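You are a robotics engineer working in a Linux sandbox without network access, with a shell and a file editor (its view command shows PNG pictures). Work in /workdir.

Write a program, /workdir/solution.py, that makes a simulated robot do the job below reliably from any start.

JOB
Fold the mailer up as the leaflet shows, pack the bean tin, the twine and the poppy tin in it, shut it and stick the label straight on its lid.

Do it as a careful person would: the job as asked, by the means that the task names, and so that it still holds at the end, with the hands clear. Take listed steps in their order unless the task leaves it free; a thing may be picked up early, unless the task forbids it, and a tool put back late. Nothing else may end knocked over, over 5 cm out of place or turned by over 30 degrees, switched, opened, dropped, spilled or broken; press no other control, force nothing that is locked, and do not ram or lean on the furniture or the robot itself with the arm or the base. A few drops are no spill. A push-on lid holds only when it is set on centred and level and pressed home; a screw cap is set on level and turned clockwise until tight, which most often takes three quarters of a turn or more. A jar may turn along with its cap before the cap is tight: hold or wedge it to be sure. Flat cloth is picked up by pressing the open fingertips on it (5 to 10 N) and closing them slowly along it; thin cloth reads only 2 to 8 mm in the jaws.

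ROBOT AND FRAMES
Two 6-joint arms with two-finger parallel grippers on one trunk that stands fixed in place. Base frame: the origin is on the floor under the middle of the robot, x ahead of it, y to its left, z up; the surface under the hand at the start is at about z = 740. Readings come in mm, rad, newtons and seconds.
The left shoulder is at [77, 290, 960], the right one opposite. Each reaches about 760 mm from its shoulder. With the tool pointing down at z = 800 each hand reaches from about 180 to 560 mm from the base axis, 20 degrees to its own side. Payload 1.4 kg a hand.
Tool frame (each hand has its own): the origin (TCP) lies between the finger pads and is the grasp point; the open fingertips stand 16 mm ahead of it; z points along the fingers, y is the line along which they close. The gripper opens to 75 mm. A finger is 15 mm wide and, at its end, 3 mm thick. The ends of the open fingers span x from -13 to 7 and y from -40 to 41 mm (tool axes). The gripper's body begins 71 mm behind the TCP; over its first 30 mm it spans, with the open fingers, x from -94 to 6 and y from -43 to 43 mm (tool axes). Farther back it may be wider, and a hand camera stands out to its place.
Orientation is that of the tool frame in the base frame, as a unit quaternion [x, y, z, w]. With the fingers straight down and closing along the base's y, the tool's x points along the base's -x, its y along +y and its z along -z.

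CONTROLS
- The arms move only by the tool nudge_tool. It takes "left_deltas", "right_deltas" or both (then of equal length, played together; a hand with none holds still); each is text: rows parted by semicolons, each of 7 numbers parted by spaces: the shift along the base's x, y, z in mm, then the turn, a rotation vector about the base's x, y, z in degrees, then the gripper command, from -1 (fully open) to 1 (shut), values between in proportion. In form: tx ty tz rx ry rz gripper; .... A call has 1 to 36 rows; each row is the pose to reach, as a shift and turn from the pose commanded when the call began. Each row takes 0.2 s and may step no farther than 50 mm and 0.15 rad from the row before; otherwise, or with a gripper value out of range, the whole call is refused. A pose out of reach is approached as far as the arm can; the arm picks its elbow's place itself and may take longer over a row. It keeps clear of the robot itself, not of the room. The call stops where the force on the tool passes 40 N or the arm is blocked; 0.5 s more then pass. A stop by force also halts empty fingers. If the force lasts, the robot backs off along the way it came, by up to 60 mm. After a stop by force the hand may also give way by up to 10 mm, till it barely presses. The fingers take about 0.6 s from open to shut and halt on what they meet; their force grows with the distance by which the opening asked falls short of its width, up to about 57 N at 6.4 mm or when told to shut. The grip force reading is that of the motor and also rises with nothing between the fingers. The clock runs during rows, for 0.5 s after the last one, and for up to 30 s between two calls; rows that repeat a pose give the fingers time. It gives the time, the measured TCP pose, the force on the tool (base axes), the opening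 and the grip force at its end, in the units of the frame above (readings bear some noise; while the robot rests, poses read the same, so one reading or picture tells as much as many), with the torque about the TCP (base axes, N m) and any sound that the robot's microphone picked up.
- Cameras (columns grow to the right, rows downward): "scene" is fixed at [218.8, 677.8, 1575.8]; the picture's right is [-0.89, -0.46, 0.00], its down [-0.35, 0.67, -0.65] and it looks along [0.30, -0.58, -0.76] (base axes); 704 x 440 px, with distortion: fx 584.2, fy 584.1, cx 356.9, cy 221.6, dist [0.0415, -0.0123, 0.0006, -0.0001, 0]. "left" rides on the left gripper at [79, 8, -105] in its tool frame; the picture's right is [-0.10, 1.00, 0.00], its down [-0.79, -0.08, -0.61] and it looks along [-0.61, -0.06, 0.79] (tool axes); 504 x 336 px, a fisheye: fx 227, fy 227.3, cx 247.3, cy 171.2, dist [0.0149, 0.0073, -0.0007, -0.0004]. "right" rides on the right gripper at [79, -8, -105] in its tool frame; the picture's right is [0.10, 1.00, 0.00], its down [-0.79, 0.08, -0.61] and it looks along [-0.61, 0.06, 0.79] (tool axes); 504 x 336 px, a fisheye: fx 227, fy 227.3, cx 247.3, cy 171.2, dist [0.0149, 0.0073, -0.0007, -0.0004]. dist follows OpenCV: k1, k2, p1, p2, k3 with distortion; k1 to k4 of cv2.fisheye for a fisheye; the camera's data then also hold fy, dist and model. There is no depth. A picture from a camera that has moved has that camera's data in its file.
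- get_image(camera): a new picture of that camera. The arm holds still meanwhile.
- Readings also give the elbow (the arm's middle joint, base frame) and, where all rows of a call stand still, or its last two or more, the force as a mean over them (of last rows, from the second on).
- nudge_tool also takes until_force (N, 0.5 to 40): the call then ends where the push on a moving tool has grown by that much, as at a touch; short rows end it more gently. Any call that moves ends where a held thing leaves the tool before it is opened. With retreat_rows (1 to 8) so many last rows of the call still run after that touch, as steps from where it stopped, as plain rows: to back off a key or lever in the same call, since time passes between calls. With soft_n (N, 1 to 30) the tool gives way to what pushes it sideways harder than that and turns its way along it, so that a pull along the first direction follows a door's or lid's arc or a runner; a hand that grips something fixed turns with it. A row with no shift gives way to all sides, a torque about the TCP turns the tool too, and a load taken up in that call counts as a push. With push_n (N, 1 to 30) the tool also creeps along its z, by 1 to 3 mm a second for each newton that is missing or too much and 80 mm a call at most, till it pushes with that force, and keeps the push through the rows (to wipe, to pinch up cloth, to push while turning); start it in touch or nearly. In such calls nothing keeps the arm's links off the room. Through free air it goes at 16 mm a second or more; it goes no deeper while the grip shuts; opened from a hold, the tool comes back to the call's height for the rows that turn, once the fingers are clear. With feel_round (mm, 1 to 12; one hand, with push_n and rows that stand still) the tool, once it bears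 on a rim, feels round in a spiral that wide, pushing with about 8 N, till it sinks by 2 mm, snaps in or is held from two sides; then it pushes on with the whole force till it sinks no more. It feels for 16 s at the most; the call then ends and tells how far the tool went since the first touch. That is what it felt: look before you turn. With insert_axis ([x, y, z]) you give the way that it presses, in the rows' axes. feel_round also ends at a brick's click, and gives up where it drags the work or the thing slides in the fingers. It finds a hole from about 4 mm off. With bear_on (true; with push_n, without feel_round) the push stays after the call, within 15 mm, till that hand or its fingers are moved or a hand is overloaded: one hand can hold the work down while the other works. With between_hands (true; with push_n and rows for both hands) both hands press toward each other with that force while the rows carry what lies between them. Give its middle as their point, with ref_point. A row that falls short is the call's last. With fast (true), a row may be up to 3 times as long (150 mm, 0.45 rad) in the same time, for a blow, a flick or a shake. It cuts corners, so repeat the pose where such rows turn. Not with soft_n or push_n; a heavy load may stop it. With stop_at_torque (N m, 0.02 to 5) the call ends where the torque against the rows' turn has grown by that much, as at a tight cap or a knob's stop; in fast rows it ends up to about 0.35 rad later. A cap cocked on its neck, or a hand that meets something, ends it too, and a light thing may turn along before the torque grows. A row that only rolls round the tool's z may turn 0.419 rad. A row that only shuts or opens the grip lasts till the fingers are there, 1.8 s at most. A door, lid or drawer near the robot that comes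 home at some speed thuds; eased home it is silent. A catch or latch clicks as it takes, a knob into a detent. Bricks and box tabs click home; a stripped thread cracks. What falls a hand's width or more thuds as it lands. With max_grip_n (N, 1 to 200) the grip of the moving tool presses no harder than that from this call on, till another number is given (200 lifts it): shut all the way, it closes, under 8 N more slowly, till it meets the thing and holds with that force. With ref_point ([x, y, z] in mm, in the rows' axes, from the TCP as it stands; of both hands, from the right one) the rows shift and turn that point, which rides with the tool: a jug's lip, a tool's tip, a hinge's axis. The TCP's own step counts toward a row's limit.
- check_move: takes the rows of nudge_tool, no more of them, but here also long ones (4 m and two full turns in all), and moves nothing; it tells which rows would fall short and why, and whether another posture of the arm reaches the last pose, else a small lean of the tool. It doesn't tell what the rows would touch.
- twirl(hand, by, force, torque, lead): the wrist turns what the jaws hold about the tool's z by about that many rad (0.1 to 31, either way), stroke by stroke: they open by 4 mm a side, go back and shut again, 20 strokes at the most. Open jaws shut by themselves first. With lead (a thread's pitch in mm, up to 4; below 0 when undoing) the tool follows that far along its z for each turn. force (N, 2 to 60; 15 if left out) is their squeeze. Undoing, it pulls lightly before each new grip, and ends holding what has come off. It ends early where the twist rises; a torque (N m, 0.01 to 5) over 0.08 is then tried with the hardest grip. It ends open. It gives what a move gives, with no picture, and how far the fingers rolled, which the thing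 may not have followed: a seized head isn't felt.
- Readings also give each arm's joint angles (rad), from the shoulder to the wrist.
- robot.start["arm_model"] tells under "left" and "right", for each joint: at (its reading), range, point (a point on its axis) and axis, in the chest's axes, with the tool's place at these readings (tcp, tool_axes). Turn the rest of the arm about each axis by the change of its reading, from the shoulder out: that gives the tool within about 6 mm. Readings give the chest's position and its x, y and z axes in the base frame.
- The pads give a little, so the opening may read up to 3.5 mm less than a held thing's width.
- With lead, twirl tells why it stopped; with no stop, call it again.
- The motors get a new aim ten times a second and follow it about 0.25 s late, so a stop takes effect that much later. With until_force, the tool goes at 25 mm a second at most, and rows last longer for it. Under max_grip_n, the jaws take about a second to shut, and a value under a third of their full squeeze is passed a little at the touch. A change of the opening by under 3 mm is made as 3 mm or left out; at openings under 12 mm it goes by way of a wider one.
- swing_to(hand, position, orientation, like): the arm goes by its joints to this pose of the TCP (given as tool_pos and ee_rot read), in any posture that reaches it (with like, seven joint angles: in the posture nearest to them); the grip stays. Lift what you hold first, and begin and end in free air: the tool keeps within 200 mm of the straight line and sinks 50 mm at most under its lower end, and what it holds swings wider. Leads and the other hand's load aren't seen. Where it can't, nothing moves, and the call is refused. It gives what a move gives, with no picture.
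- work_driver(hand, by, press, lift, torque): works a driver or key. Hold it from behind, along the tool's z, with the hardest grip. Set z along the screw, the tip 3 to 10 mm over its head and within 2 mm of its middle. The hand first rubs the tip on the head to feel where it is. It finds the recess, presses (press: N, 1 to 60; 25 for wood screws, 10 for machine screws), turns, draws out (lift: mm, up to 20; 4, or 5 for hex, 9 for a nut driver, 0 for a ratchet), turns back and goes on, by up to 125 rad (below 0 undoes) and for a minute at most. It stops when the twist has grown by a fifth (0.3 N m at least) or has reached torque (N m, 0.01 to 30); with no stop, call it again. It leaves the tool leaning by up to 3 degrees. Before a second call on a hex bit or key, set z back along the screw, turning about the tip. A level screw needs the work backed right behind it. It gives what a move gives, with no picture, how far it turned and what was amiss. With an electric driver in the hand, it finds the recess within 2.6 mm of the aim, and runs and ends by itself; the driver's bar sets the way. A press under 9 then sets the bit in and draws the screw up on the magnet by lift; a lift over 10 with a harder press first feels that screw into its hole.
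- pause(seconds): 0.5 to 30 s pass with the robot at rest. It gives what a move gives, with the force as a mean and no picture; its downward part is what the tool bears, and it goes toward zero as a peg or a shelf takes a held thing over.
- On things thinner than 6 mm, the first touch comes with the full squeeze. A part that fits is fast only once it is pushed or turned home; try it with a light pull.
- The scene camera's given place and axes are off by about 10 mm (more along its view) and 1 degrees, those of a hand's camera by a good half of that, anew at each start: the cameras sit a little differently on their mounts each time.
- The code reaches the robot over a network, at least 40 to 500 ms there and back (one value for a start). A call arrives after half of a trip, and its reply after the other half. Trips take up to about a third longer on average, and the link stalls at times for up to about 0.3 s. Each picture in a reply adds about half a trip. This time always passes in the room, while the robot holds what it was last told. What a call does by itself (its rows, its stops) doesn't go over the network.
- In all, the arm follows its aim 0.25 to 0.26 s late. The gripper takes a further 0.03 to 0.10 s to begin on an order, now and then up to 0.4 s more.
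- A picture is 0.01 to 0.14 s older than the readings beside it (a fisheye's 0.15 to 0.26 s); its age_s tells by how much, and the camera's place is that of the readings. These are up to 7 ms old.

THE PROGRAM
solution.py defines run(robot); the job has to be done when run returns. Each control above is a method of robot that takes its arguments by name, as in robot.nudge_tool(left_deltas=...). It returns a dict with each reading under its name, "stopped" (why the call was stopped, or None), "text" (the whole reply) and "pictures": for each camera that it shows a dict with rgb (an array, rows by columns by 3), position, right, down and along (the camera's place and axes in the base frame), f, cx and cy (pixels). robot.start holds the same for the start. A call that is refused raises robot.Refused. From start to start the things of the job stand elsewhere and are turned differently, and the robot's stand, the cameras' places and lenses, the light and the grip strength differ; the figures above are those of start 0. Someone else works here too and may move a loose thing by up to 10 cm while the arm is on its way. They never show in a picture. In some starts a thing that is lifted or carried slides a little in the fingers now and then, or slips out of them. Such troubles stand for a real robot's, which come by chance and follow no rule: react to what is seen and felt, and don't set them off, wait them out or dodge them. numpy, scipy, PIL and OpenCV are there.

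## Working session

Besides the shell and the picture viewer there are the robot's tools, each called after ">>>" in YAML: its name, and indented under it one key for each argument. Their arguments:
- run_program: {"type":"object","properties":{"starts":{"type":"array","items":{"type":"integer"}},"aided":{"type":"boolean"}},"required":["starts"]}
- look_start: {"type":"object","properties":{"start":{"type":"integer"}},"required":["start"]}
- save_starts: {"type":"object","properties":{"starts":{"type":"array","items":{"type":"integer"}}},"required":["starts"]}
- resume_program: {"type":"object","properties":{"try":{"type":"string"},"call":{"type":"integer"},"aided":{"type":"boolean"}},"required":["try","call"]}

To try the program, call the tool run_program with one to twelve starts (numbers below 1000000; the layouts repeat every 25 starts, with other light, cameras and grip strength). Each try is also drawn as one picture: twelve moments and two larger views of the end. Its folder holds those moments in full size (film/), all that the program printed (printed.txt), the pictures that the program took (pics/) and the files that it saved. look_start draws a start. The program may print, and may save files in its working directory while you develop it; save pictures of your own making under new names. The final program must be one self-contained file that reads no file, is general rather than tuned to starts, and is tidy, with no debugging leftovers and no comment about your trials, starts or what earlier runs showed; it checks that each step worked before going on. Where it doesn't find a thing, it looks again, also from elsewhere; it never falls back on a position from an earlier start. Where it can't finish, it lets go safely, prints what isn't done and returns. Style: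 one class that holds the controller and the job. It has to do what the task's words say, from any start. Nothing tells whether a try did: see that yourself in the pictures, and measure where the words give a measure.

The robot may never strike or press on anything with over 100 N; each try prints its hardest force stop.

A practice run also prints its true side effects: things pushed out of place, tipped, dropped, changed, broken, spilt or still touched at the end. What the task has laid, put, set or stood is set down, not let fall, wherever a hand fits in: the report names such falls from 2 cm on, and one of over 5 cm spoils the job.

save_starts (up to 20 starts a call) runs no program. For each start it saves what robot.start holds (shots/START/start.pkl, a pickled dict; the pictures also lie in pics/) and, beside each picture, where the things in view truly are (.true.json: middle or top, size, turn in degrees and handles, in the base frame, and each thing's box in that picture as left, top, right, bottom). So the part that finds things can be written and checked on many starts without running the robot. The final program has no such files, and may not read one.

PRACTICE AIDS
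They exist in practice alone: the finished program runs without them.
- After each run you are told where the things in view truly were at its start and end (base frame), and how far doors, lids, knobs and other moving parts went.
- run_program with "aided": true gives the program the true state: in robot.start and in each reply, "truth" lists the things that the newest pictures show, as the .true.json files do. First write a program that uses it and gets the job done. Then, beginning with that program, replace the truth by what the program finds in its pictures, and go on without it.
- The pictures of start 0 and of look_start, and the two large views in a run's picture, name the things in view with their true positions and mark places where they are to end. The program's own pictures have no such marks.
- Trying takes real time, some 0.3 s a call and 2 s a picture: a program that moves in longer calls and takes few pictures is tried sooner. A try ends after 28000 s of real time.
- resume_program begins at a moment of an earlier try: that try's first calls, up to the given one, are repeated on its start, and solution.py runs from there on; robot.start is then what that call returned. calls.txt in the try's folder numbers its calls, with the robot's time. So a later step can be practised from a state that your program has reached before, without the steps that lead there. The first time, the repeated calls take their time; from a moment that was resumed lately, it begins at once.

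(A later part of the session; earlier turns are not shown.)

```bash
cd /workdir/dev; cat core.py; cat ctl.py
```

```text
import numpy as np, cv2, time, pickle, json
from scipy.spatial.transform import Rotation as Rot
np.set_printoptions(precision=1,suppress=True,linewidth=160)
HANDS=('left','right')
SIDE={'left':1,'right':-1}
QLO=np.array([-2.583,-1.536,0.035,-1.536,0.035,-2.059]); QHI=np.array([3.019,2.059,3.054,1.536,3.107,2.059])
def unit(v):
    v=np.asarray(v,float); return v/np.linalg.norm(v)
def rv(v): return Rot.from_rotvec(v).as_matrix()
def rx(a): c,s=np.cos(a),np.sin(a); return np.array([[1,0,0],[0,c,-s],[0,s,c]])
def ry(a): c,s=np.cos(a),np.sin(a); return np.array([[c,0,s],[0,1,0],[-s,0,c]])
def rz(a): c,s=np.cos(a),np.sin(a); return np.array([[c,-s,0],[s,c,0],[0,0,1]])
def logr(R): return Rot.from_matrix(R).as_rotvec()
D=np.radians
TOOL0=np.array([[0,0,1.],[0,1,0],[-1,0,0]])
L1=264.; L2=np.hypot(245,60); A2=np.arctan2(60,245); L3=74.; L4=166.4; OFF=44.
def fk(h,q,full=False):
    s=SIDE[h]; R1=rz(-s*q[0]); p1=np.array([60.2,300.*s,960]); p2=p1+R1@[20,0,0]
    R2=R1@ry(q[1]); p3=p2+R2@[0,0,L1]
    R3=R2@ry(q[2]-np.pi/2); p4=p3+R3@[245,0,60]
    R4=R3@ry(q[3]); w=p4+R4@[L3,0,0]
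    R5=R4@rz(s*(q[4]-np.pi/2)); R=R5@rx(-s*q[5])@TOOL0
    p=w+R@[OFF,0,L4]
    if full: return p,R,np.array([p1,p2,p3,p4,w,w]),np.array([[0,0,-s],R1[:,1],R1[:,1],R1[:,1],s*R4[:,2],-s*R5[:,0]])
    return p,R
def ik(h,p,R):
    """joint angles and margin to the limits (rad; below 0: out of reach)"""
    s=SIDE[h]; w=p-R@[OFF,0,L4]-[60.2,300.*s,960]
    yaw=np.arctan2(w[1],w[0]); Rl=rz(-yaw)@R; z=Rl[:,2]
    b=np.arcsin(np.clip(z[1],-1,1)); phi=np.arctan2(-z[2],z[0])
    M=(ry(phi)@rz(b)).T@Rl@TOOL0.T; roll=np.arctan2(M[2,1],M[1,1])
    r=np.hypot(w[0],w[1])-20-L3*np.cos(phi); hh=w[2]+L3*np.sin(phi); d=np.hypot(r,hh)
    c=(d*d-L1*L1-L2*L2)/(2*L1*L2); over=(L1+L2-d)/100
    e=np.arccos(np.clip(c,-1,1))
    q2=np.arctan2(r,hh)-np.arctan2(L2*np.sin(e),L1+L2*np.cos(e)); q3=e+A2
    q=np.array([-s*yaw,q2,q3,phi-q2-q3+np.pi/2,np.pi/2+s*b,-s*roll])
    return q,min((q-QLO).min(),(QHI-q).min(),over)
def frame(z,y=None,x=None):
    z=unit(z)
    if y is not None:
        x=unit(np.cross(y,z)); y=np.cross(z,x)
    else:
        y=unit(np.cross(z,x)); x=np.cross(y,z)
    return np.column_stack([x,y,z])
CAMP={'left':np.array([79,8,-105.]),'right':np.array([79,-8,-105.])}
def camR(h):
    s=SIDE[h]; return frame([-0.607,-0.0615*s,0.792],x=[-0.1*s,0.995,0])
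def project(pic,P,R=None,t=None):
    if R is None: R=np.column_stack([pic['right'],pic['down'],pic['along']]); t=np.array(pic['position'])
    X=(np.asarray(P,float)-t)@R; k=pic['dist']
    if pic['model']=='fisheye':
        r=np.hypot(X[...,0],X[...,1])+1e-9; th=np.arctan2(r,X[...,2]); t2=th*th
        s=th*(1+t2*(k[0]+t2*(k[1]+t2*(k[2]+t2*k[3]))))/r; x=X[...,0]*s; y=X[...,1]*s
    else:
        z=np.maximum(X[...,2],1e-6); a=X[...,0]/z; b=X[...,1]/z; r2=np.minimum(a*a+b*b,2); s=1+r2*(k[0]+r2*(k[1]+r2*k[4]))
        x=a*s+2*k[2]*a*b+k[3]*(r2+2*a*a); y=b*s+k[2]*(r2+2*b*b)+2*k[3]*a*b
    return np.stack([pic['cx']+pic['f']*x,pic['cy']+pic['fy']*y],-1)
def rays(pic,uv):
    uv=np.asarray(uv,float); x=(uv[...,0]-pic['cx'])/pic['f']; y=(uv[...,1]-pic['cy'])/pic['fy']; k=pic['dist']
    if pic['model']=='fisheye':
        td=np.hypot(x,y)+1e-9; th=td.copy()
        for _ in range(6):
            t2=th*th; th=td/(1+t2*(k[0]+t2*(k[1]+t2*(k[2]+t2*k[3]))))
        s=np.sin(th)/td; return np.stack([x*s,y*s,np.cos(th)],-1)
    a,b=x.copy(),y.copy()
    for _ in range(6):
        r2=a*a+b*b; s=1+r2*(k[0]+r2*(k[1]+r2*k[4]))
        a,b=(x-2*k[2]*a*b-k[3]*(r2+2*a*a))/s,(y-k[2]*(r2+2*b*b)-2*k[3]*a*b)/s
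    v=np.stack([a,b,np.ones_like(a)],-1); return v/np.linalg.norm(v,axis=-1,keepdims=True)
def campose(pic):
    R=np.column_stack([pic['right'],pic['down'],pic['along']]); u,_,v=np.linalg.svd(R)
    return u@v,np.array(pic['position'],float)
def q6(r,h): return np.array(r[h+'_joint angles'])[[0,1,3,4,5,6]]
def pose(r,h): return np.array(r[h+'_tool_pos'],float),Rot.from_quat(r[h+'_ee_rot']).as_matrix()
class Dev:
    def __init__(s,robot):
        s.robot=robot; s.r=robot.start; s.log=[]; s.moves=[]; s.truth={}
        s.cmd={h:pose(s.r,h) for h in HANDS}; s.g={h:1-2*s.r[h+'_opening']/75 for h in HANDS}
        s.note(s.r)
    def note(s,r):
        for t in r.get('truth',[]): s.truth[t['name']]=t
    def pic(s,cam,tag=''):
        r=s.robot.get_image(camera=cam); s.note(r); p=r['pictures'][cam]
        s.log.append(dict(cam=cam,tag=tag,pic=p,r={k:v for k,v in s.r.items() if k not in('pictures',)},truth=r.get('truth'),cmd=dict(s.cmd),nm=len(s.moves)))
        return p
    def save(s): pickle.dump(s.log,open('log.pkl','wb')); pickle.dump(s.moves,open('moves.pkl','wb'))
    def go(s,h,p,R=None,g=None,step=40,rstep=0.13,hold=0,**kw):
        p0,R0=s.cmd[h]; p=np.array(p,float); R=R0 if R is None else R
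        if g is not None: s.g[h]=g
        d=p-p0; w=logr(R@R0.T)
        n=int(max(np.linalg.norm(d)/step,np.linalg.norm(w)/rstep))+1
        if n>36-hold:
            s.go(h,p0+d/2,rv(w/2)@R0,g,step,rstep,**kw); return s.go(h,p,R,g,step,rstep,hold,**kw)
        m=min(ik(h,p0+d*k/n,rv(w*k/n)@R0)[1] for k in range(1,n+1))
        if m<0: print('unreachable',h,p,m)
        ks=list(range(1,n+1))+[n]*hold
        rows=';'.join(' '.join('%.2f'%v for v in [*(d*k/n),*np.degrees(w*k/n),np.clip(s.g[h],-1,1)]) for k in ks)
        s.r=s.robot.nudge_tool(**{h+'_deltas':rows},**kw); s.cmd[h]=(p,R)
        ex=[l for l in s.r['text'].split('\n') if not l.startswith(('time','left_','right_','chest','left joints','right joints'))]
        if ex or s.r['stopped']: print('   >>',s.r['stopped'],ex)
        return s.r
    def rows(s,h,poses,g=None):
        p0,R0=s.cmd[h]
        return ';'.join(' '.join('%.2f'%v for v in [*(p-p0),*np.degrees(logr(R@R0.T)),np.clip(s.g[h],-1,1)]) for p,R in poses)
    def goq(s,h,q,hold=1,n=None,g=None,**kw):
        if g is not None: s.g[h]=g
        q0,_=ik(h,*s.cmd[h])
        if n is None:
            P=[fk(h,q0+(q-q0)*k/20) for k in range(21)]
            n=int(20*max(max(np.linalg.norm(a[0]-b[0])/45,np.linalg.norm(logr(a[1]@b[1].T))/0.14) for a,b in zip(P,P[1:])))+1
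        if n+hold>36:
            s.goq(h,(q+q0)/2,0); return s.goq(h,q,hold)
        P=[fk(h,q0+(q-q0)*k/n) for k in list(range(1,n+1))+[n]*hold]
        s.r=s.robot.nudge_tool(**{h+'_deltas':s.rows(h,P)},**kw); s.cmd[h]=P[-1]
        ex=[l for l in s.r['text'].split('\n') if not l.startswith(('time','left_','right_','chest','left joints','right joints','stops so'))]
        if ex or s.r['stopped']: print('   >>',s.r['stopped'],ex)
        s.moves.append((h,q,q6(s.r,h),s.r[h+'_force'],s.r[h+'_moment']))
        return s.r
    def swing(s,h,p,R):
        q,m=ik(h,np.array(p,float),R)
        if m<0: print('unreachable',h,p,m); return None
        try: s.r=s.robot.swing_to(hand=h,position=[float(v) for v in p],orientation=[float(v) for v in Rot.from_matrix(R).as_quat()],like=[float(v) for v in np.insert(q,2,0)])
        except s.robot.Refused as e:
            print('refused',e); return None
        s.cmd[h]=(np.array(p,float),R); return s.r
    def err(s,h):
        p,R=pose(s.r,h); return p-s.cmd[h][0],np.degrees(logr(R@s.cmd[h][1].T))
def aim(h,p,tilt=0,roll=0,side=0):
    """tool frame leaning outward by tilt, rolled by roll"""
    yaw=np.arctan2(p[1]-300*SIDE[h],p[0]-60)
    return rz(yaw)@ry(D(90-tilt))@rz(D(side))@rx(D(roll))@TOOL0
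def watchdog(sec):
    import threading, os, _thread
    def stop():
        _thread.interrupt_main(); time.sleep(30); os._exit(1)
    t=threading.Timer(sec,stop); t.daemon=True; t.start(); return t
def dbg(*a):
    with open('dbg.txt','a') as f: print(*a,file=f)
PLAY=np.array([9,29,20,18,17,18])*1e-3; BIAS=np.array([0,-4,-2,0,0,0])*1e-3
KP=np.array([80,80,80,10,10,10.])
TIP=np.array([-3,0,16.])
def grav(h,q):
    p,R,P,A=fk(h,q,True)
    com=np.array([(P[1]+P[2])/2,(P[2]+P[3])/2,(P[3]+P[4])/2,P[4]+R[:,2]*20,P[4]+R[:,2]*80+R[:,0]*5]); m=np.array([1.47,0.98,0.47,0.40,0.7])
    tau=np.zeros(6)
    for j in range(1,6):
        d=m[j-1:]@(com[j-1:]-P[j])/1000; tau[j]=-9.81*(A[j,0]*d[1]-A[j,1]*d[0])
    return tau
class Ctl(Dev):
    def __init__(s,robot,cal):
        super().__init__(robot); s.x=cal; s.lead={h:np.zeros(6) for h in HANDS}; s.q={h:q6(s.r,h) for h in HANDS}; s.F={h:np.zeros(6) for h in HANDS}
        s.want={h:s.model(h,s.q[h],s.lead[h]) for h in HANDS}; s.n=0; s.band={h:np.array([BIAS-PLAY,BIAS+PLAY]) for h in HANDS}
    def __getstate__(s): return {k:v for k,v in s.__dict__.items() if k not in('robot','log')}
    def keep(s):
        import os
        os.makedirs('st',exist_ok=True); pickle.dump(s.__getstate__(),open(f'st/{s.n}.pkl','wb'))
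    def mark(s,name):
        dbg('MARK',name,'call',s.n); pickle.dump(s.__getstate__(),open(f'state_{s.n}.pkl','wb'))
    def pic(s,cam,tag=''):
        s.n+=1; p=super().pic(cam,tag); s.log[-1]['true']={h:s.now(h) for h in HANDS}; s.log[-1]['n']=s.n; return p
    def model(s,h,q,dirn):
        x=s.x[h]; tau=grav(h,q)
        p,R=fk(h,q+x[:6]+x[12:18]*tau+x[18:24]*dirn+x[24:30]*np.tanh(tau/0.1)+x[36:42]*(q-[0,.5,1.5,1,1.57,0]))
        Rb=rv(x[33:36]); b=np.array([60,300*SIDE[h],900]); R=Rb@R
        return Rb@(p-b)+b+x[30:33]+R@TIP,R
    def now(s,h):
        q=ik(h,*pose(s.r,h))[0]; return s.model(h,q,np.tanh((ik(h,*s.cmd[h])[0]-q)/0.008))
    def solve(s,h,p,R,dirn):
        pn,Rn=p-R@TIP,R
        for _ in range(3):
            q,m=ik(h,pn,Rn); pt,Rt=s.model(h,q,dirn); dR=R@Rt.T; pn=pn+(p-R@TIP)-(pt-Rt@TIP); Rn=dR@Rn
        return ik(h,pn,Rn)
    def slack(s,h):
        lo,hi=s.band[h]; return (lo+hi)/2+s.lead[h]*(hi-lo)/2
    def anchor(s,h,turn=False):
        p,R=s.now(h); R=R if turn else s.want[h][1]; s.want[h]=(p,R); s.q[h]=s.solve(h,p,R,s.lead[h])[0]
    def play(s,plan,**kw):
        """plan: hand -> list of (q, grip, force)"""
        n=max(len(v) for v in plan.values()); poses={}
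        for h,W in plan.items():
            W=W+[W[-1]]*(n-len(W)); out=[]
            for q,g,F in W:
                s.lead[h]=np.clip(s.lead[h]+(q-s.q[h])/0.002,-1,1); s.q[h]=q
                p,R,P,A=fk(h,q,True); tau=np.cross(A,(p+R@TIP-P)/1000)@F[:3]+A@F[3:]
                out.append((fk(h,np.clip(q+s.slack(h)+tau/KP,QLO+.01,QHI-.01)),g))
            poses[h]=out; s.F[h]=W[-1][2]
        fine={h:[] for h in poses}; last={h:s.cmd[h] for h in poses}
        for k in range(n):
            m=int(max(max(np.linalg.norm(poses[h][k][0][0]-last[h][0])/48,np.linalg.norm(logr(poses[h][k][0][1]@last[h][1].T))/0.145) for h in poses))+1
            for h in poses:
                (p,R),g=poses[h][k]; p0,R0=last[h]; w=logr(R@R0.T)
                fine[h]+=[((p0+(p-p0)*i/m,rv(w*i/m)@R0),g) for i in range(1,m+1)]; last[h]=(p,R)
        n=len(fine[h])
        for a in range(0,n,36):
            args={}
            for h in fine:
                p0,R0=s.cmd[h]
                args[h+'_deltas']=';'.join(' '.join('%.2f'%v for v in [*(p-p0),*np.degrees(logr(R@R0.T)),g]) for (p,R),g in fine[h][a:a+36])
                s.cmd[h],s.g[h]=fine[h][a:a+36][-1]
            s.r=s.robot.nudge_tool(**args,**kw); s.n+=1; s.note(s.r)
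            ex=[l for l in s.r['text'].split('\n') if not l.startswith(('time','left_','right_','chest','left joints','right joints','stops so'))]
            if ex or s.r['stopped']: dbg('   >>',s.robot.n,ex)
            if s.r['stopped'] or 'out of reach' in s.r['text']:
                if not s.r['stopped']: s.lost=getattr(s,'lost',set())|set(fine)
                for h in fine:
                    s.cmd[h]=pose(s.r,h); s.q[h]=q6(s.r,h); s.lead[h]*=0; s.want[h]=s.now(h); s.F[h]=np.zeros(6)
                s.keep(); return False
        s.keep(); return True
    def track(s,h,way,step=10,rstep=0.1):
        """way: list of dict(p,R,g,F); straight lines between"""
        out=[]; p0,R0=s.want[h]; g=s.g[h]; F0=s.F[h]; q0=s.q[h]; lead=s.lead[h].copy()
        for w in way:
            p=np.array(w.get('p',p0),float); R=w.get('R',R0); g=w.get('g',g); F=np.r_[w.get('F',F0),0,0,0][:6]; d=logr(R@R0.T)
            n=max(int(max(np.linalg.norm(p-p0)/w.get('step',step),np.linalg.norm(d)/rstep))+1,w.get('n',1))
            for k in range(1,n+1):
                q,m=s.solve(h,p0+(p-p0)*k/n,rv(d*k/n)@R0,lead)
                if m<0: dbg('unreachable',h,p,m)
                lead=np.clip(lead+(q-q0)/0.002,-1,1); q0=q
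                out.append((q,g,F0+(F-F0)*k/n))
            p0,R0,F0=p,R,F
        s.want[h]=(p0,R0); return out
    def joint(s,h,p,R,g=None):
        p=np.array(p,float); q,m=s.solve(h,p,R,np.zeros(6)); q0=s.q[h]; g=s.g[h] if g is None else g
        if m<0: dbg('unreachable',h,p,m)
        P=[fk(h,q0+(q-q0)*k/10) for k in range(11)]
        n=int(10*max(max(np.linalg.norm(a[0]-b[0])/40,np.linalg.norm(logr(a[1]@b[1].T))/0.12) for a,b in zip(P,P[1:])))+1
        s.want[h]=(p,R); return [(q0+(q-q0)*k/n,g,np.zeros(6)) for k in list(range(1,n+1))]
    def to(s,h,p,R,g=None): return s.play({h:s.joint(h,p,R,g)})
    def do(s,h,*way,**kw):
        st={k:kw.pop(k) for k in('step','rstep') if k in kw}; return s.play({h:s.track(h,way,**st)},**kw)
    def rep(s,h,tag=''):
        p,R=s.now(h); dbg(s.n,tag,h,'at',p,'err',p-s.want[h][0],np.degrees(logr(R@s.want[h][1].T)),'F',s.r[h+'_force'],'op',s.r[h+'_opening'])
    def angles(s,*names):
        T={t['name']:t for t in s.r.get('truth',[])}
        m=T.get('mailer')
        dbg('      ',{k.replace('mailer ',''):t['now'] for k,t in T.items() if 'now' in t and abs(t['now'])>0.9},m and (m['centre'],m['yaw'],m['tilt']))
def resume(robot,path):
    s=Ctl.__new__(Ctl); s.__dict__.update(pickle.load(open(path,'rb'))); s.robot=robot; s.log=[]; s.r=robot.start; return s
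```

```bash
cd /workdir/dev; cat geo.py; cat box.py; cat ops.py; cat m.sh
```

```text
NAT=np.diag([-1.,1,-1])
def lean(dx=0,dy=0,roll=0): return rv(D([dy,-dx,0]))@rz(D(roll))@NAT
def rect(x0,x1,y0,y1): return [(x0,y0),(x1,y0),(x1,y1),(x0,y1)]
def sym(half): return half+[(x,-y) for x,y in half[::-1]]
# name: parent, hinge point, hinge axis, outline
PANELS={'base':(None,None,None,rect(-61.3,61.3,-98.9,98.9)),
 'front':('base',(-61.3,0),(0,1),sym([(-61.3,95.2),(-134.3,95.2),(-134.3,10.6),(-126.8,7.3),(-123.8,.1)])),
 'back':('base',(61.3,0),(0,-1),rect(61.3,134.2,-95.2,95.2)),
 'lid':('back',(134.2,0),(0,-1),rect(134.2,253.7,-87.2,87.2)),
 'tuck':('lid',(253.7,0),(0,-1),sym([(253.7,83),(305,82.3),(315.5,78),(319.7,68)]))}
for s_,n_ in((1,'L'),(-1,'R')):
    m_=lambda pts:[(x,s_*y) for x,y in pts]
    ear_=[(65,95.2),(65,150),(67.5,153.3),(118,153),(131,128),(133,95.2)]
    PANELS['fear'+n_]=('front',(0,s_*95.2),(s_,0),m_([(-x,y) for x,y in ear_]))
    PANELS['bear'+n_]=('back',(0,s_*95.2),(s_,0),m_(ear_))
    PANELS['wing'+n_]=('lid',(0,s_*87.2),(s_,0),m_([(137,87.2),(143,110),(160,132.5),(187,150.6),(223,150.6),(245,87.2)]))
    PANELS['outer'+n_]=('base',(0,s_*98.9),(s_,0),m_(rect(-62,62,98.9,171.8)))
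    PANELS['top'+n_]=('outer'+n_,(0,s_*171.8),(s_,0),m_(rect(-58.7,58.7,171.8,178.5)))
    PANELS['inner'+n_]=('top'+n_,(0,s_*178.5),(s_,0),m_([(-58.5,178.5),(58.5,178.5),(56,249),(-56,249)]))
def frames(ang):
    F={}
    for n,(par,pt,ax,_) in PANELS.items():
        if par is None: F[n]=(np.eye(3),np.zeros(3)); continue
        R0,t0=F[par]; Rh=rv(np.r_[ax,0]*D(ang.get(n,0))); p=np.r_[pt,0.]
        F[n]=(R0@Rh,t0+R0@(p-Rh@p))
    return F
OTHER={'left':'right','right':'left'}
def own(v): return v if np.ndim(v)==2 else lean(v[0],-v[1],v[2])
class Counter:
    def __init__(s,robot,n): s.robot=robot; s.n=n; s.Refused=robot.Refused; s.start=robot.start
    def __getattr__(s,k):
        f=getattr(s.robot,k)
        def g(**kw):
            s.n+=1; return f(**kw)
        return g
class Box(Ctl):
    def keep(s):
        s.calls=s.robot.n; pickle.dump(s.__getstate__(),open(f'state_{s.calls}.pkl','wb'))
    def mark(s,name):
        s.calls=s.robot.n; dbg('MARK',name,'call',s.calls); pickle.dump(s.__getstate__(),open(f'state_{name}.pkl','wb'))
    def locate(s):
        T=s.truth; m=T['mailer']; s.c=np.array([m['centre'][0],m['centre'][1],741.5]); s.B=rz(D(m['yaw']+90)); 
    def way(s,h,at=None,lean_=None,gap=None,push=None,off=0,twist=(0,0,0),**kw):
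        k=SIDE[h]; w=dict(kw)
        if lean_ is not None: s.lean[h]=lean_
        M=np.diag([1.,k,1]); w['R']=s.B@M@own(s.lean[h])@M
        if at is not None: w['p']=s.c+s.B@(np.array(at,float)*[1,k,1])-w['R'][:,1]*k*off
        if gap is not None: w['g']=1-2*gap/75
        if push is not None: w['F']=np.r_[s.B@M@push,k*s.B@M@twist]
        return w
    def mv(s,h,*steps,**kw):
        return s.do(h,*[s.way(h,**st) for st in steps],**kw)
    def fly(s,h,at,lean_,gap=None,off=0):
        if h in getattr(s,'lost',()):
            s.lost.discard(h); s.swing(h,*pose(s.r,h)); dbg('resync',h)
        w=s.way(h,at,lean_,gap,off=off); return s.to(h,w['p'],w['R'],w.get('g'))
    def firm(s,h,*steps,limit=5,gain=0.7,tag=None):
        """each step in a call of its own; the lag left over is turned into extra push for the next"""
        for st in steps:
            p,R,P,A=fk(h,s.q[h],True); J=np.cross(A,(p+R@TIP-P)/1000); C=J.T@(J/KP[:,None])
            e=s.want[h][0]-s.now(h)[0]; e*=max(0,1-2/(np.linalg.norm(e)+1e-9))
            F=s.F[h][:3]+gain*np.linalg.solve(C+np.eye(3)*1e-3,e/1000); F=np.r_[F*min(1,limit/(np.linalg.norm(F)+1e-9)),0,0,0]
            w=s.way(h,**st); w.setdefault('F',F); s.F[h]=w['F']; ok=s.do(h,w)
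            if tag: s.say('%s ff%s'%(tag,np.round(s.B.T@w['F'][:3]*[1,SIDE[h],1],1)),h)
    def where(s,h):
        p,R=s.now(h); return s.B.T@(p-s.c)*[1,SIDE[h],1]
    def rise(s,h,z):
        p,R=s.want[h]; s.do(h,dict(F=[0,0,0]),dict(p=[p[0],p[1],s.c[2]+z],step=25))
    def note(s,r):
        T=r.get('truth',[]); m={t['name']:t for t in T}
        for w,kids in(('back',('lid','left back ear','right back ear')),('front',('left front ear','right front ear'))):
            for k in kids:
                t=m.get('mailer '+k)
                if t and 'mailer %s wall'%w not in m and hasattr(s,'B'):
                    if k=='lid': v=s.B.T@(t['pivot']-s.c)-[61.3,0,0]
                    else: v=s.B.T@t['axis']; v=v*np.sign(v[2]+1e-6)*[1 if w=='back' else -1,1,1]
                    if v[2]>0.1: m['mailer %s wall'%w]=u=dict(name='mailer %s wall'%w,now=np.degrees(np.arctan2(v[2],v[0]))); T.append(u)
        super().note(r)
    def say(s,tag,h=None):
        m={t['name']:t for t in s.r.get('truth',[])}
        a={k.replace('mailer ','').replace('left ','L').replace('right ','R').replace('wall','').replace('front ear','fe').replace('back ear','be').replace(' ',''):round(t['now']) for k,t in sorted(m.items()) if 'now' in t}
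        old=s.__dict__.setdefault('said',{}); a={k:v for k,v in a.items() if abs(v-old.get(k,0))>1.5}; old.update(a)
        b=m.get('mailer'); f=''; b=b and (*map(int,b['centre']),int(b['yaw']+90),b['tilt']); same=b==old.get('box'); old['box']=b
        if h: f='%s at %s err %s F %s op %.0f'%(h[0],np.round(s.where(h)),np.round(s.B.T@(s.now(h)[0]-s.want[h][0])*[1,SIDE[h],1]),np.round(s.r[h+'_force']),s.r[h+'_opening'])
        dbg(s.robot.n,'%.0fs'%s.r['time'],tag,f,' '.join('%s=%d'%kv for kv in a.items()),'' if same else b)
    def upright(s,h,at,ahead=12,roll=0):
        k=SIDE[h]; p=s.c+s.B@[at[0],k*at[1],0]; u=s.B.T@unit([p[0]-60,p[1]-300*k,0])
        for t in range(0,40,2):
            v=(ahead+t*u[0],-k*t*u[1],roll); R=s.B@lean(v[0],-k*v[1],k*roll)
            if ik(h,p-R@TIP-[0,0,35],R)[1]>0.1: break
        return v
    def hold(s,h,at,lean_=None,force=11,gap=0,z=60):
        lean_=lean_ or s.upright(h,at)
        s.fly(h,(*at,z),lean_,gap); s.mv(h,S((*at,12),step=20),S((*at,3),step=4),S(push=(0,0,-force),n=3))
def S(at=None,lean_=None,**kw): return dict(at=at,lean_=lean_,**kw)
def on(name,ang,x,y,n=0):
    R,t=frames(ang)[name]; return R@[x,y,n]+t
def begin(robot,state=None,cal='004_start1'):
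    if state is None:
        d=Box(Counter(robot,0),{h:pickle.load(open(f'/workdir/dev/cal_{cal}_{h}.pkl','rb')) for h in HANDS}); d.lean={h:(0,0,0) for h in HANDS}; d.locate()
    else:
        import glob
        run,name=state.split('/'); d=Box.__new__(Box); d.__dict__.update(pickle.load(open(glob.glob(f'/workdir/runs/{run}_*/state_{name}.pkl')[0],'rb')))
        d.robot=Counter(robot,d.calls); d.log=[]; d.r=robot.start
    return d
UP=np.array([0,0,1.])
def lift(d,*a,**k):
    for n in range(3):
        ok=lift1(d,*a,**k); d.locate()
        if ok: break
def lift1(d,h,edge,u,lean_,top,length,press=20,squeeze=12,stepwise=False,spare=7,moment=0.15,tag='lift'):
    """one finger outside the free edge, the other on the card; squeeze and turn about the crease"""
    u=np.r_[u,0.]; edge=np.r_[edge,0.]; axis=np.cross(UP,u); R0=own(lean_); turn=lambda a:rv(axis*D(a))
    def load(a,arm,force,m=0):
        F=-force*unit(UP-0.3*turn(a)@R0[:,2]); return dict(push=F,twist=np.cross(turn(a)@u*arm/1000,F)+axis*m)
    def say(t):
        y=d.B.T@d.now(h)[1][:,1]*[1,SIDE[h],1]; a=-np.degrees(np.arcsin(y[2]*np.sign(y@u))); d.say('%s %s tilt %.1f gf %.0f'%(tag,t,a,d.r[h+'_grip_force']),h); return a
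    p=edge+u*(37.5-spare); d.fly(h,p+UP*45,turn(-3.3)@R0,75)
    d.mv(h,S(p+UP*22,step=10),S(p+UP*12,step=4)); p=p-0.5*(d.where(h)-p)*[1,1,0]
    d.mv(h,S(p-UP*3,step=3)); say('touch'); d.anchor(h)
    clear=37.5-(d.where(h)-edge)@u
    d.mv(h,S(**load(0,0,press/2),n=2),S(**load(0,22,press),n=3),S(gap=45,n=2),max_grip_n=squeeze+2); a0=say('closed %.0f'%clear)
    gap=d.r[h+'_opening']; d.anchor(h,True); arm=max(gap,length)-gap/2; foot=d.where(h)+turn(a0)@u*arm
    at=lambda a,**kw:S(foot-turn(a)@u*arm,turn(a)@R0,**load(a,arm,press*(1-a/220),moment),**kw)
    steps=[S(foot-turn(a0)@u*arm,turn(a0)@R0,**load(a0,arm*0.8,press),n=2,gap=gap-15),at(3,n=3),*[at(a) for a in np.linspace(8,top,int(top/5))],S(n=2)]
    if stepwise:
        for k in range(0,len(steps),2): d.mv(h,*steps[k:k+2],max_grip_n=squeeze); say(k)
    else: d.mv(h,*steps,max_grip_n=squeeze); say('top')
    ok=d.r[h+'_grip_force']>3
    d.mv(h,S(gap=75),max_grip_n=200)
    d.mv(h,S(push=(0,0,0),n=2),S(foot-turn(top)@u*arm+UP*25),S(foot-u*arm+UP*110,R0,step=25)); say('off'); return ok
def drag(d,h,x,y,angle=0,at=(0,20),press=9):
    k=SIDE[h]; v=d.upright(h,at,6); d.fly(h,(*at,40),v,70); d.mv(h,S((*at,10),step=15),S((*at,-3),step=4),S(push=(0,0,-press),n=3))
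    p,R=d.want[h]; B=rz(D(angle)); c=np.array([x,y,d.c[2]]); q=c+B@d.B.T@(p-d.c); F=unit(q-p+1e-9)*press*0.35-UP*press
    d.do(h,dict(F=F,n=2),dict(p=q,R=B@d.B.T@R,step=12),dict(F=-UP*press,n=2)); d.say('dragged',h)
    d.rise(h,50); d.locate()
def flaps_up(d):
    lift(d,'right',(-134.3,30),(1,0),(0,20,-90),48,73,tag='front')
    lift(d,'right',(0,249),(0,-1),(10,0,0),50,70.5,tag='rstrip')
    d.fly('right',(0,300,200),(0,0,0))
    lift(d,'left',(0,249),(0,-1),(10,0,0),50,70.5,tag='lstrip')
    d.fly('left',(0,300,200),(0,0,0))
    lift(d,'right',(131.4,123),(-1,0),(0,-5,-90),62,70,spare=6,tag='back')
    d.mark('flaps')
def normal(name,ang): return frames(ang)[name][0][:,2]
BACK=((20,27,(30,65,0)),(40,25,(25,68,10)),(60,20,(15,68,15)),(80,16,(10,62,10)),(100,13,(8,50,0)),(120,7,(0,35,0)))
PRESS=((130,170,7,(-5,25,0),1,1),(135,120,6,(-6,22,0),1.4,1.4),(136,80,6,(-6,22,0),2.2,2.2),(138,58,5,(-6,22,0),3,2),(152,58,4,(-3,18,0),5,0),(165,58,3,(0,12,0),7,0),(172,58,2,(0,12,0),10,0))
def back_wall(d,h):
    o=OTHER[h]; d.hold(o,(0,198),(8,12,0),18,55,z=90); d.locate(); d.say('held',o)
    def at(b,r,off,v,f=1,slide=0,**kw):
        R,t=frames(dict(back=b))['back']; return S(R@[61.3+r,62,-off]+t,v,push=R@[-slide,0,f],step=20,**kw)
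    d.fly(h,(200,250,150),(25,45,0),0); d.mv(h,S((262,135,62),(30,62,0),step=25),S((270,110,42),(30,65,0)),S((274,62,38))); d.say('under',h)
    for b,off,v in BACK: d.mv(h,at(b,215,off,v),S(n=1)); d.say(b,h)
    for p in PRESS: d.mv(h,at(*p),S(n=1)); d.say(p[:2],h)
    d.mv(h,S(n=3)); d.say('top',h)
    d.mv(h,at(165,58,3,(0,12,0),2),at(138,70,8,(-6,22,0),0),at(120,130,10,(-8,35,0),0),at(100,200,16,(5,50,0),0),at(80,230,25,(10,55,0),0),S((120,170,260),(15,45,0),step=25)); d.say('out',h)
    d.mark('back')
def front_wall(d,h,y=-35,v=(0,15,-80)):
    d.locate(); tip=lambda b:np.array([-61.3-73*np.cos(D(b)),y,73*np.sin(D(b))-18]) if b<80 else on('front',dict(front=b),-116.3,y,-1.5)
    gap=lambda b:np.interp(b,[90,130],[75,32]); pre=lambda b:np.interp(b,[40,80],[3,0]); f0=lambda b:np.interp(b,[130,172],[2.8,11])
    at=lambda b,f=1:S(tip(b),(np.interp(b,[75,135],[0,12]),*v[1:]),gap=gap(b),off=-gap(b)/2,push=f*(normal('front',dict(front=b))*f0(b)+[pre(b),0,0]))
    d.fly(h,(-60,150,200),(0,15,-40),75); d.fly(h,(-143,y,70),v,75,off=-37.5)
    d.mv(h,S((-143,y,15),off=-37.5),S((-143,y,5),off=-37.5,step=4)); d.say('front',h)
    d.mv(h,S((-131,y,5),off=-37.5,push=(4,0,0),n=4)); d.say('hook',h)
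    for b in(30,45,60,75,95,115,135,150,162,172): d.mv(h,at(b),S(n=1)); d.say(b,h)
    for k in range(3): d.mv(h,at(172,1.15),S(n=8)); d.say('top',h)
    d.mv(h,at(162,.3),*[S(tip(b),push=(0,0,0)) for b in(135,115,95,80)],S((-80,y,110),step=20)); d.say('out',h)
    d.fly(h,(-60,150,200),(0,15,-40)); d.mark('front')
def truth(d,name,default):
    t=d.truth.get('mailer '+name); return default if t is None else t['now']
EAR={'front':((0,6,(20,15,-90)),(30,9,(20,30,-90)),(60,11,(12,40,-85)),(90,10,(8,42,-80)),(120,9,(6,42,-80)),(145,8,(5,38,-80)),(160,8,(5,30,-80))),
     'back':((0,11,(0,50,10)),(30,8,(0,48,25)),(60,7,(10,45,35)),(90,6,(20,45,40)),(120,4,(25,48,40)),(145,5,(30,45,40)),(160,5,(35,42,40)))}
def ear(d,h,wall):
    d.locate(); w=truth(d,wall+' wall',82); name=wall[0]+'earL'; k=1 if wall=='back' else -1; T=EAR[wall]
    ang=lambda e:{wall:w,name:e}; r=lambda e:k*(61.3+np.interp(e,[30,120],[16,26]))
    at=lambda e,off,v,f=1.8,y=132,**kw:S(on(name,ang(e),r(e),y,-off),v,push=normal(name,ang(e))*f,**kw)
    e0=min(-5,truth(d,'%s %s ear'%(h,wall),-22)); T=((e0,*T[0][1:]),*T); v=T[0][2]
    start=on(name,ang(e0),r(0),132,-T[0][1]-(12 if k<0 else 20))
    d.fly(h,start+[0,70,50],v,0); d.mv(h,S(start+[0,45,5],step=15),S(start)); d.say(wall+' ear',h)
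    for t in T: d.mv(h,at(*t),S(n=1)); d.say(t[0],h)
    d.mv(h,S(n=5)); d.say('top',h)
    d.mv(h,*[at(*t,0) for t in T[-2:3:-1]]); p=on(name,ang(75),r(90),132,-16); d.mv(h,S(p),S(p-own(T[4][2])[:,2]*80,step=20),S((-30,200,170),(10,20,T[4][2][2]),step=30)); d.say('out',h)
def ears(d,h):
    o=OTHER[h]; d.fly(h,(-30,220,170),(10,20,0)); d.rise(o,100); d.hold(o,(-8,146),(15,20,0),16,50,z=100); d.say('held',o)
    ear(d,h,'front'); ear(d,h,'back'); d.mark('ears'+h[0])
def square(d,h):
    d.locate(); d.fly(h,(-60,150,200),(0,15,-40),0); d.fly(h,(-115,30,110),(0,15,-80))
    d.mv(h,S((-112,30,55)),S((-66,30,55),push=(1.5,0,0)),S(n=3)); d.say('front pushed',h)
    d.mv(h,S((-95,30,55),push=(0,0,0)),S((-95,30,120),step=20)); d.say('front',h)
    at=lambda b,off,v,f=1,y=62:S(on('back',dict(back=b),276,y,-off),v,push=normal('back',dict(back=b))*f,step=25)
    d.fly(h,(30,230,220),(15,45,0)); d.mv(h,at(50,25,(20,55,10),0,150),at(50,25,(20,66,10),0),at(*BACK[2]),at(*BACK[3]),at(*BACK[4]),S(n=3)); d.say('back pushed',h)
    d.mv(h,at(*BACK[3],0),at(65,20,(15,65,15),0),S(on('back',dict(back=65),300,150,-20),(15,50,10),step=25)); d.say('back',h)
    d.fly(h,(30,230,220),(15,45,0)); d.mark('square')
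def roll(d,h,x=-12):
    o=OTHER[h]; d.fly(h,(-30,220,170),(10,20,0)); d.rise(o,120); d.locate(); d.hold(o,(-14,28),(20,17,0),12,15,z=120); d.locate(); d.say('held',o)
    up=lambda w,r=134:np.array([x,98.9+r*np.cos(D(w)),r*np.sin(D(w))]); tang=lambda w:np.array([0,-np.sin(D(w)),np.cos(D(w))])
    d.fly(h,(x,262,60),(5,35,0),0); d.mv(h,S((x,260,15)),S((x,258,3),step=4),S((x,240,3),push=(0,-2,0),n=4)); d.say('hook',h)
    d.mv(h,*[S(up(w),(5+w/9,35-w/9,0),push=tang(w)*.8+[0,-1*(w<30),0]) for w in(8,20,35,50,65,80,95,110)],S(n=3)); d.say('up',h)
    d.mv(h,*[S(up(w),push=(0,0,0),step=20) for w in(90,70,50)],S((x,230,90),(10,55,0),step=20)); d.say('rest',h); d.mark('raised'+h[0])
    roll2(d,h,x)
def roll2(d,h,x=-12,r0=15):
    def at(w,t,i,r,v,g,f,fr=0.5,off=2):
        R,p=frames(dict(outerL=w,topL=t,innerL=i))['innerL']; return S(R@[x,178.5+r,-off]+p,(np.interp(v,[25,55],[20,12]),v,0),gap=g,off=-g/2,push=f*(R[:,2]+fr*R[:,1]))
    d.mv(h,at(43,1,25,r0,55,10,0,off=25)); d.say('ready',h)
    for a in((65,5,28,r0,55,30,0.5,0),(88,8,30,r0,55,60,1,0),(90,20,32,r0,55,70,4),(90,40,34,r0,55,70,5),(90,60,36,r0+2,55,70,5),(90,78,40,r0+8,48,65,4),(90,84,55,r0+16,32,48,3),(90,88,70,r0+24,14,33,2),(90,88,82,r0+30,3,22,1)):
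        d.mv(h,at(*a),S(n=1)); d.say(a[:4],h)
    d.mv(h,S((x,95.5,32),(20,0,0),gap=0,push=(0,0,-3),n=6),max_grip_n=14); d.say('pinched',h)
    for f in(8,14,20): d.mv(h,S((x,95.5,28),push=(0,0,-f),n=4)); d.say('down',h)
    d.mv(h,S(n=6),max_grip_n=200); d.say('hard',h)
    d.mv(h,S(push=(0,0,0),n=3),S(gap=40,n=4)); d.say('opened',h)
    d.mv(h,S((x-30,95.5,120),step=20)); d.say('out',h); d.mark('roll'+h[0])
#!/bin/bash
cd /workdir/dev; ./mk.sh core.py ctl.py geo.py box.py ops.py $1
```

View /workdir/start0/pics/000_scene.png

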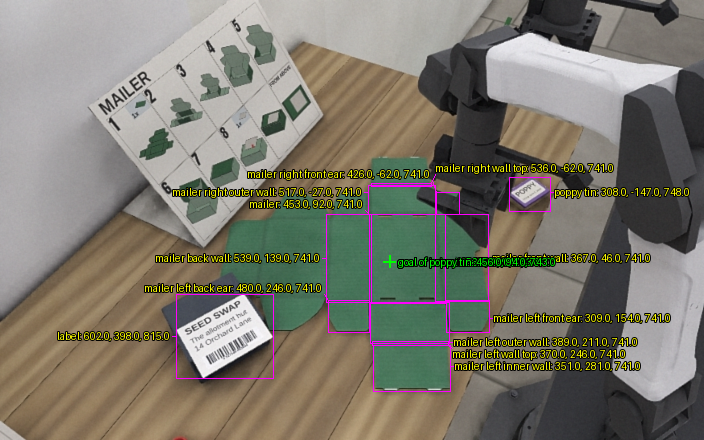

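```bash
cd /workdir; ls runs/044_start1 runs/044_start1/film; cat runs/044_start1/dbg.txt; cat dev/e11.py; cat dev/e6.py; cat dev/sheet.py; cat runs/044_start1/calls.txt | tail -5 | cut -c1-200
```

```text
runs/044_start1:
calls.txt
dbg.txt
film
film.png
printed.txt
solution.py
state_172.pkl
state_173.pkl
state_174.pkl
state_175.pkl
state_176.pkl
state_177.pkl
state_178.pkl
state_179.pkl
state_180.pkl
state_181.pkl
state_182.pkl
state_183.pkl
state_184.pkl
state_rollr.pkl

runs/044_start1/film:
00_424s.png
01_424s.png
02_424s.png
03_449s.png
04_449s.png
05_449s.png
06_449s.png
07_449s.png
08_449s.png
09_464s.png
10_464s.png
11_464s.png
172 436s ease 25 gf 27 r at [-17.  96.  20.] err [-5.  1. -8.] F [ 1. -0. 20.] op 9 Rinner=105 Router=90 Rtop=75 
   >> 173 ['heard: click, click']
173 437s ease 12 gf 13 r at [-17.  96.  14.] err [ -5.   1. -14.] F [ 2.  0. 17.] op 9 back=87 Rinner=100 Rtop=80 
174 439s ease 7 gf 6 r at [-21.  96.   4.] err [ -9.   1. -24.] F [4. 1. 9.] op 9  
175 441s ease 4 gf 6 r at [-22.  96.   3.] err [-10.   1. -25.] F [4. 1. 9.] op 9  
176 443s opened r at [-26. 102.   4.] err [-14.   7. -24.] F [ 2. -1. -5.] op 40  
177 446s out r at [-14.  93. 125.] err [ 8. -2.  5.] F [ 1. -1. -4.] op 40  
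179 452s touch r at [-15.  95.  79.] err [-5. -1.  3.] F [-1. -0.  9.] op 40  
180 455s press 5 r at [-16.  94.  78.] err [-6. -2.  2.] F [-2. -1. 12.] op 40  
181 457s press 10 r at [-16.  93.  77.] err [-6. -3.  1.] F [-1. -1. 18.] op 40 Rinner=96 Rtop=84 
182 459s press 15 r at [-17.  94.  77.] err [-7. -2.  1.] F [-1. -2. 24.] op 40  
183 461s press 22 r at [-21.  96.  71.] err [-11.  -0.  -5.] F [-1.  0. 28.] op 40  
184 464s out r at [ -8.  95. 122.] err [ 2. -1.  2.] F [-1.  1. -5.] op 40  
MARK rollr call 184
def run(robot):
    watchdog(1200)
    d=begin(robot,'040/171'); h='right'; x=-12
    for f in(25,12,7,4): d.mv(h,S(n=4),max_grip_n=f); d.say('ease %d gf %.0f'%(f,d.r['right_grip_force']),h)
    d.mv(h,S(push=(0,0,0),n=3),S(gap=40,n=4),max_grip_n=200); d.say('opened',h)
    d.mv(h,S((x-10,95.5,120),step=20)); d.say('out',h)
    d.fly(h,(-10,96,110),(12,5,-85),40); d.mv(h,S((-10,96,84),step=5),S((-10,96,76),step=3),S(n=2)); d.say('touch',h)
    for f in(5,10,15,22):
        d.mv(h,S(push=(0,0,-f),n=3),S(n=3)); d.say('press %d'%f,h)
    d.mv(h,S(push=(0,0,0),n=3),S((-10,96,120))); d.say('out',h); d.mark('rollr')
def run(robot):
    watchdog(900)
    d=begin(robot); d.fly('left',(0,300,200),(0,0,0))
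    drag(d,"right",402,-40)
    flaps_up(d)
import sys,cv2,numpy as np,glob,os
# sheet.py [run] cols scale names...
a=sys.argv[1:]
run=sorted(glob.glob('/workdir/runs/*'))[-1] if a[0]=='-' else glob.glob(f'/workdir/runs/{a[0]}*')[0]
cols=int(a[1]); w=int(a[2]); fs=[]
for n in a[3:]: fs+=sorted(glob.glob(f'{run}/pics/{n}*.png') or glob.glob(f'{run}/{n}*.png'))
ims=[]
for f in fs:
    im=cv2.imread(f); im=(255*(im/255.)**0.8).astype(np.uint8); im=cv2.resize(im,(w,int(w*0.65)),interpolation=cv2.INTER_CUBIC if w>im.shape[1] else cv2.INTER_AREA)
    cv2.putText(im,os.path.basename(f)[:-4],(3,14),0,0.5,(0,255,255),1); ims.append(im)
while len(ims)%cols: ims.append(ims[0]*0)
cv2.imwrite('/workdir/pics/a.png',np.vstack([np.hstack(ims[i:i+cols]) for i in range(0,len(ims),cols)]))
180 454.7 s nudge_tool
181 456.9 s nudge_tool
182 459.2 s nudge_tool
183 461.4 s nudge_tool
184 464.0 s nudge_tool
```

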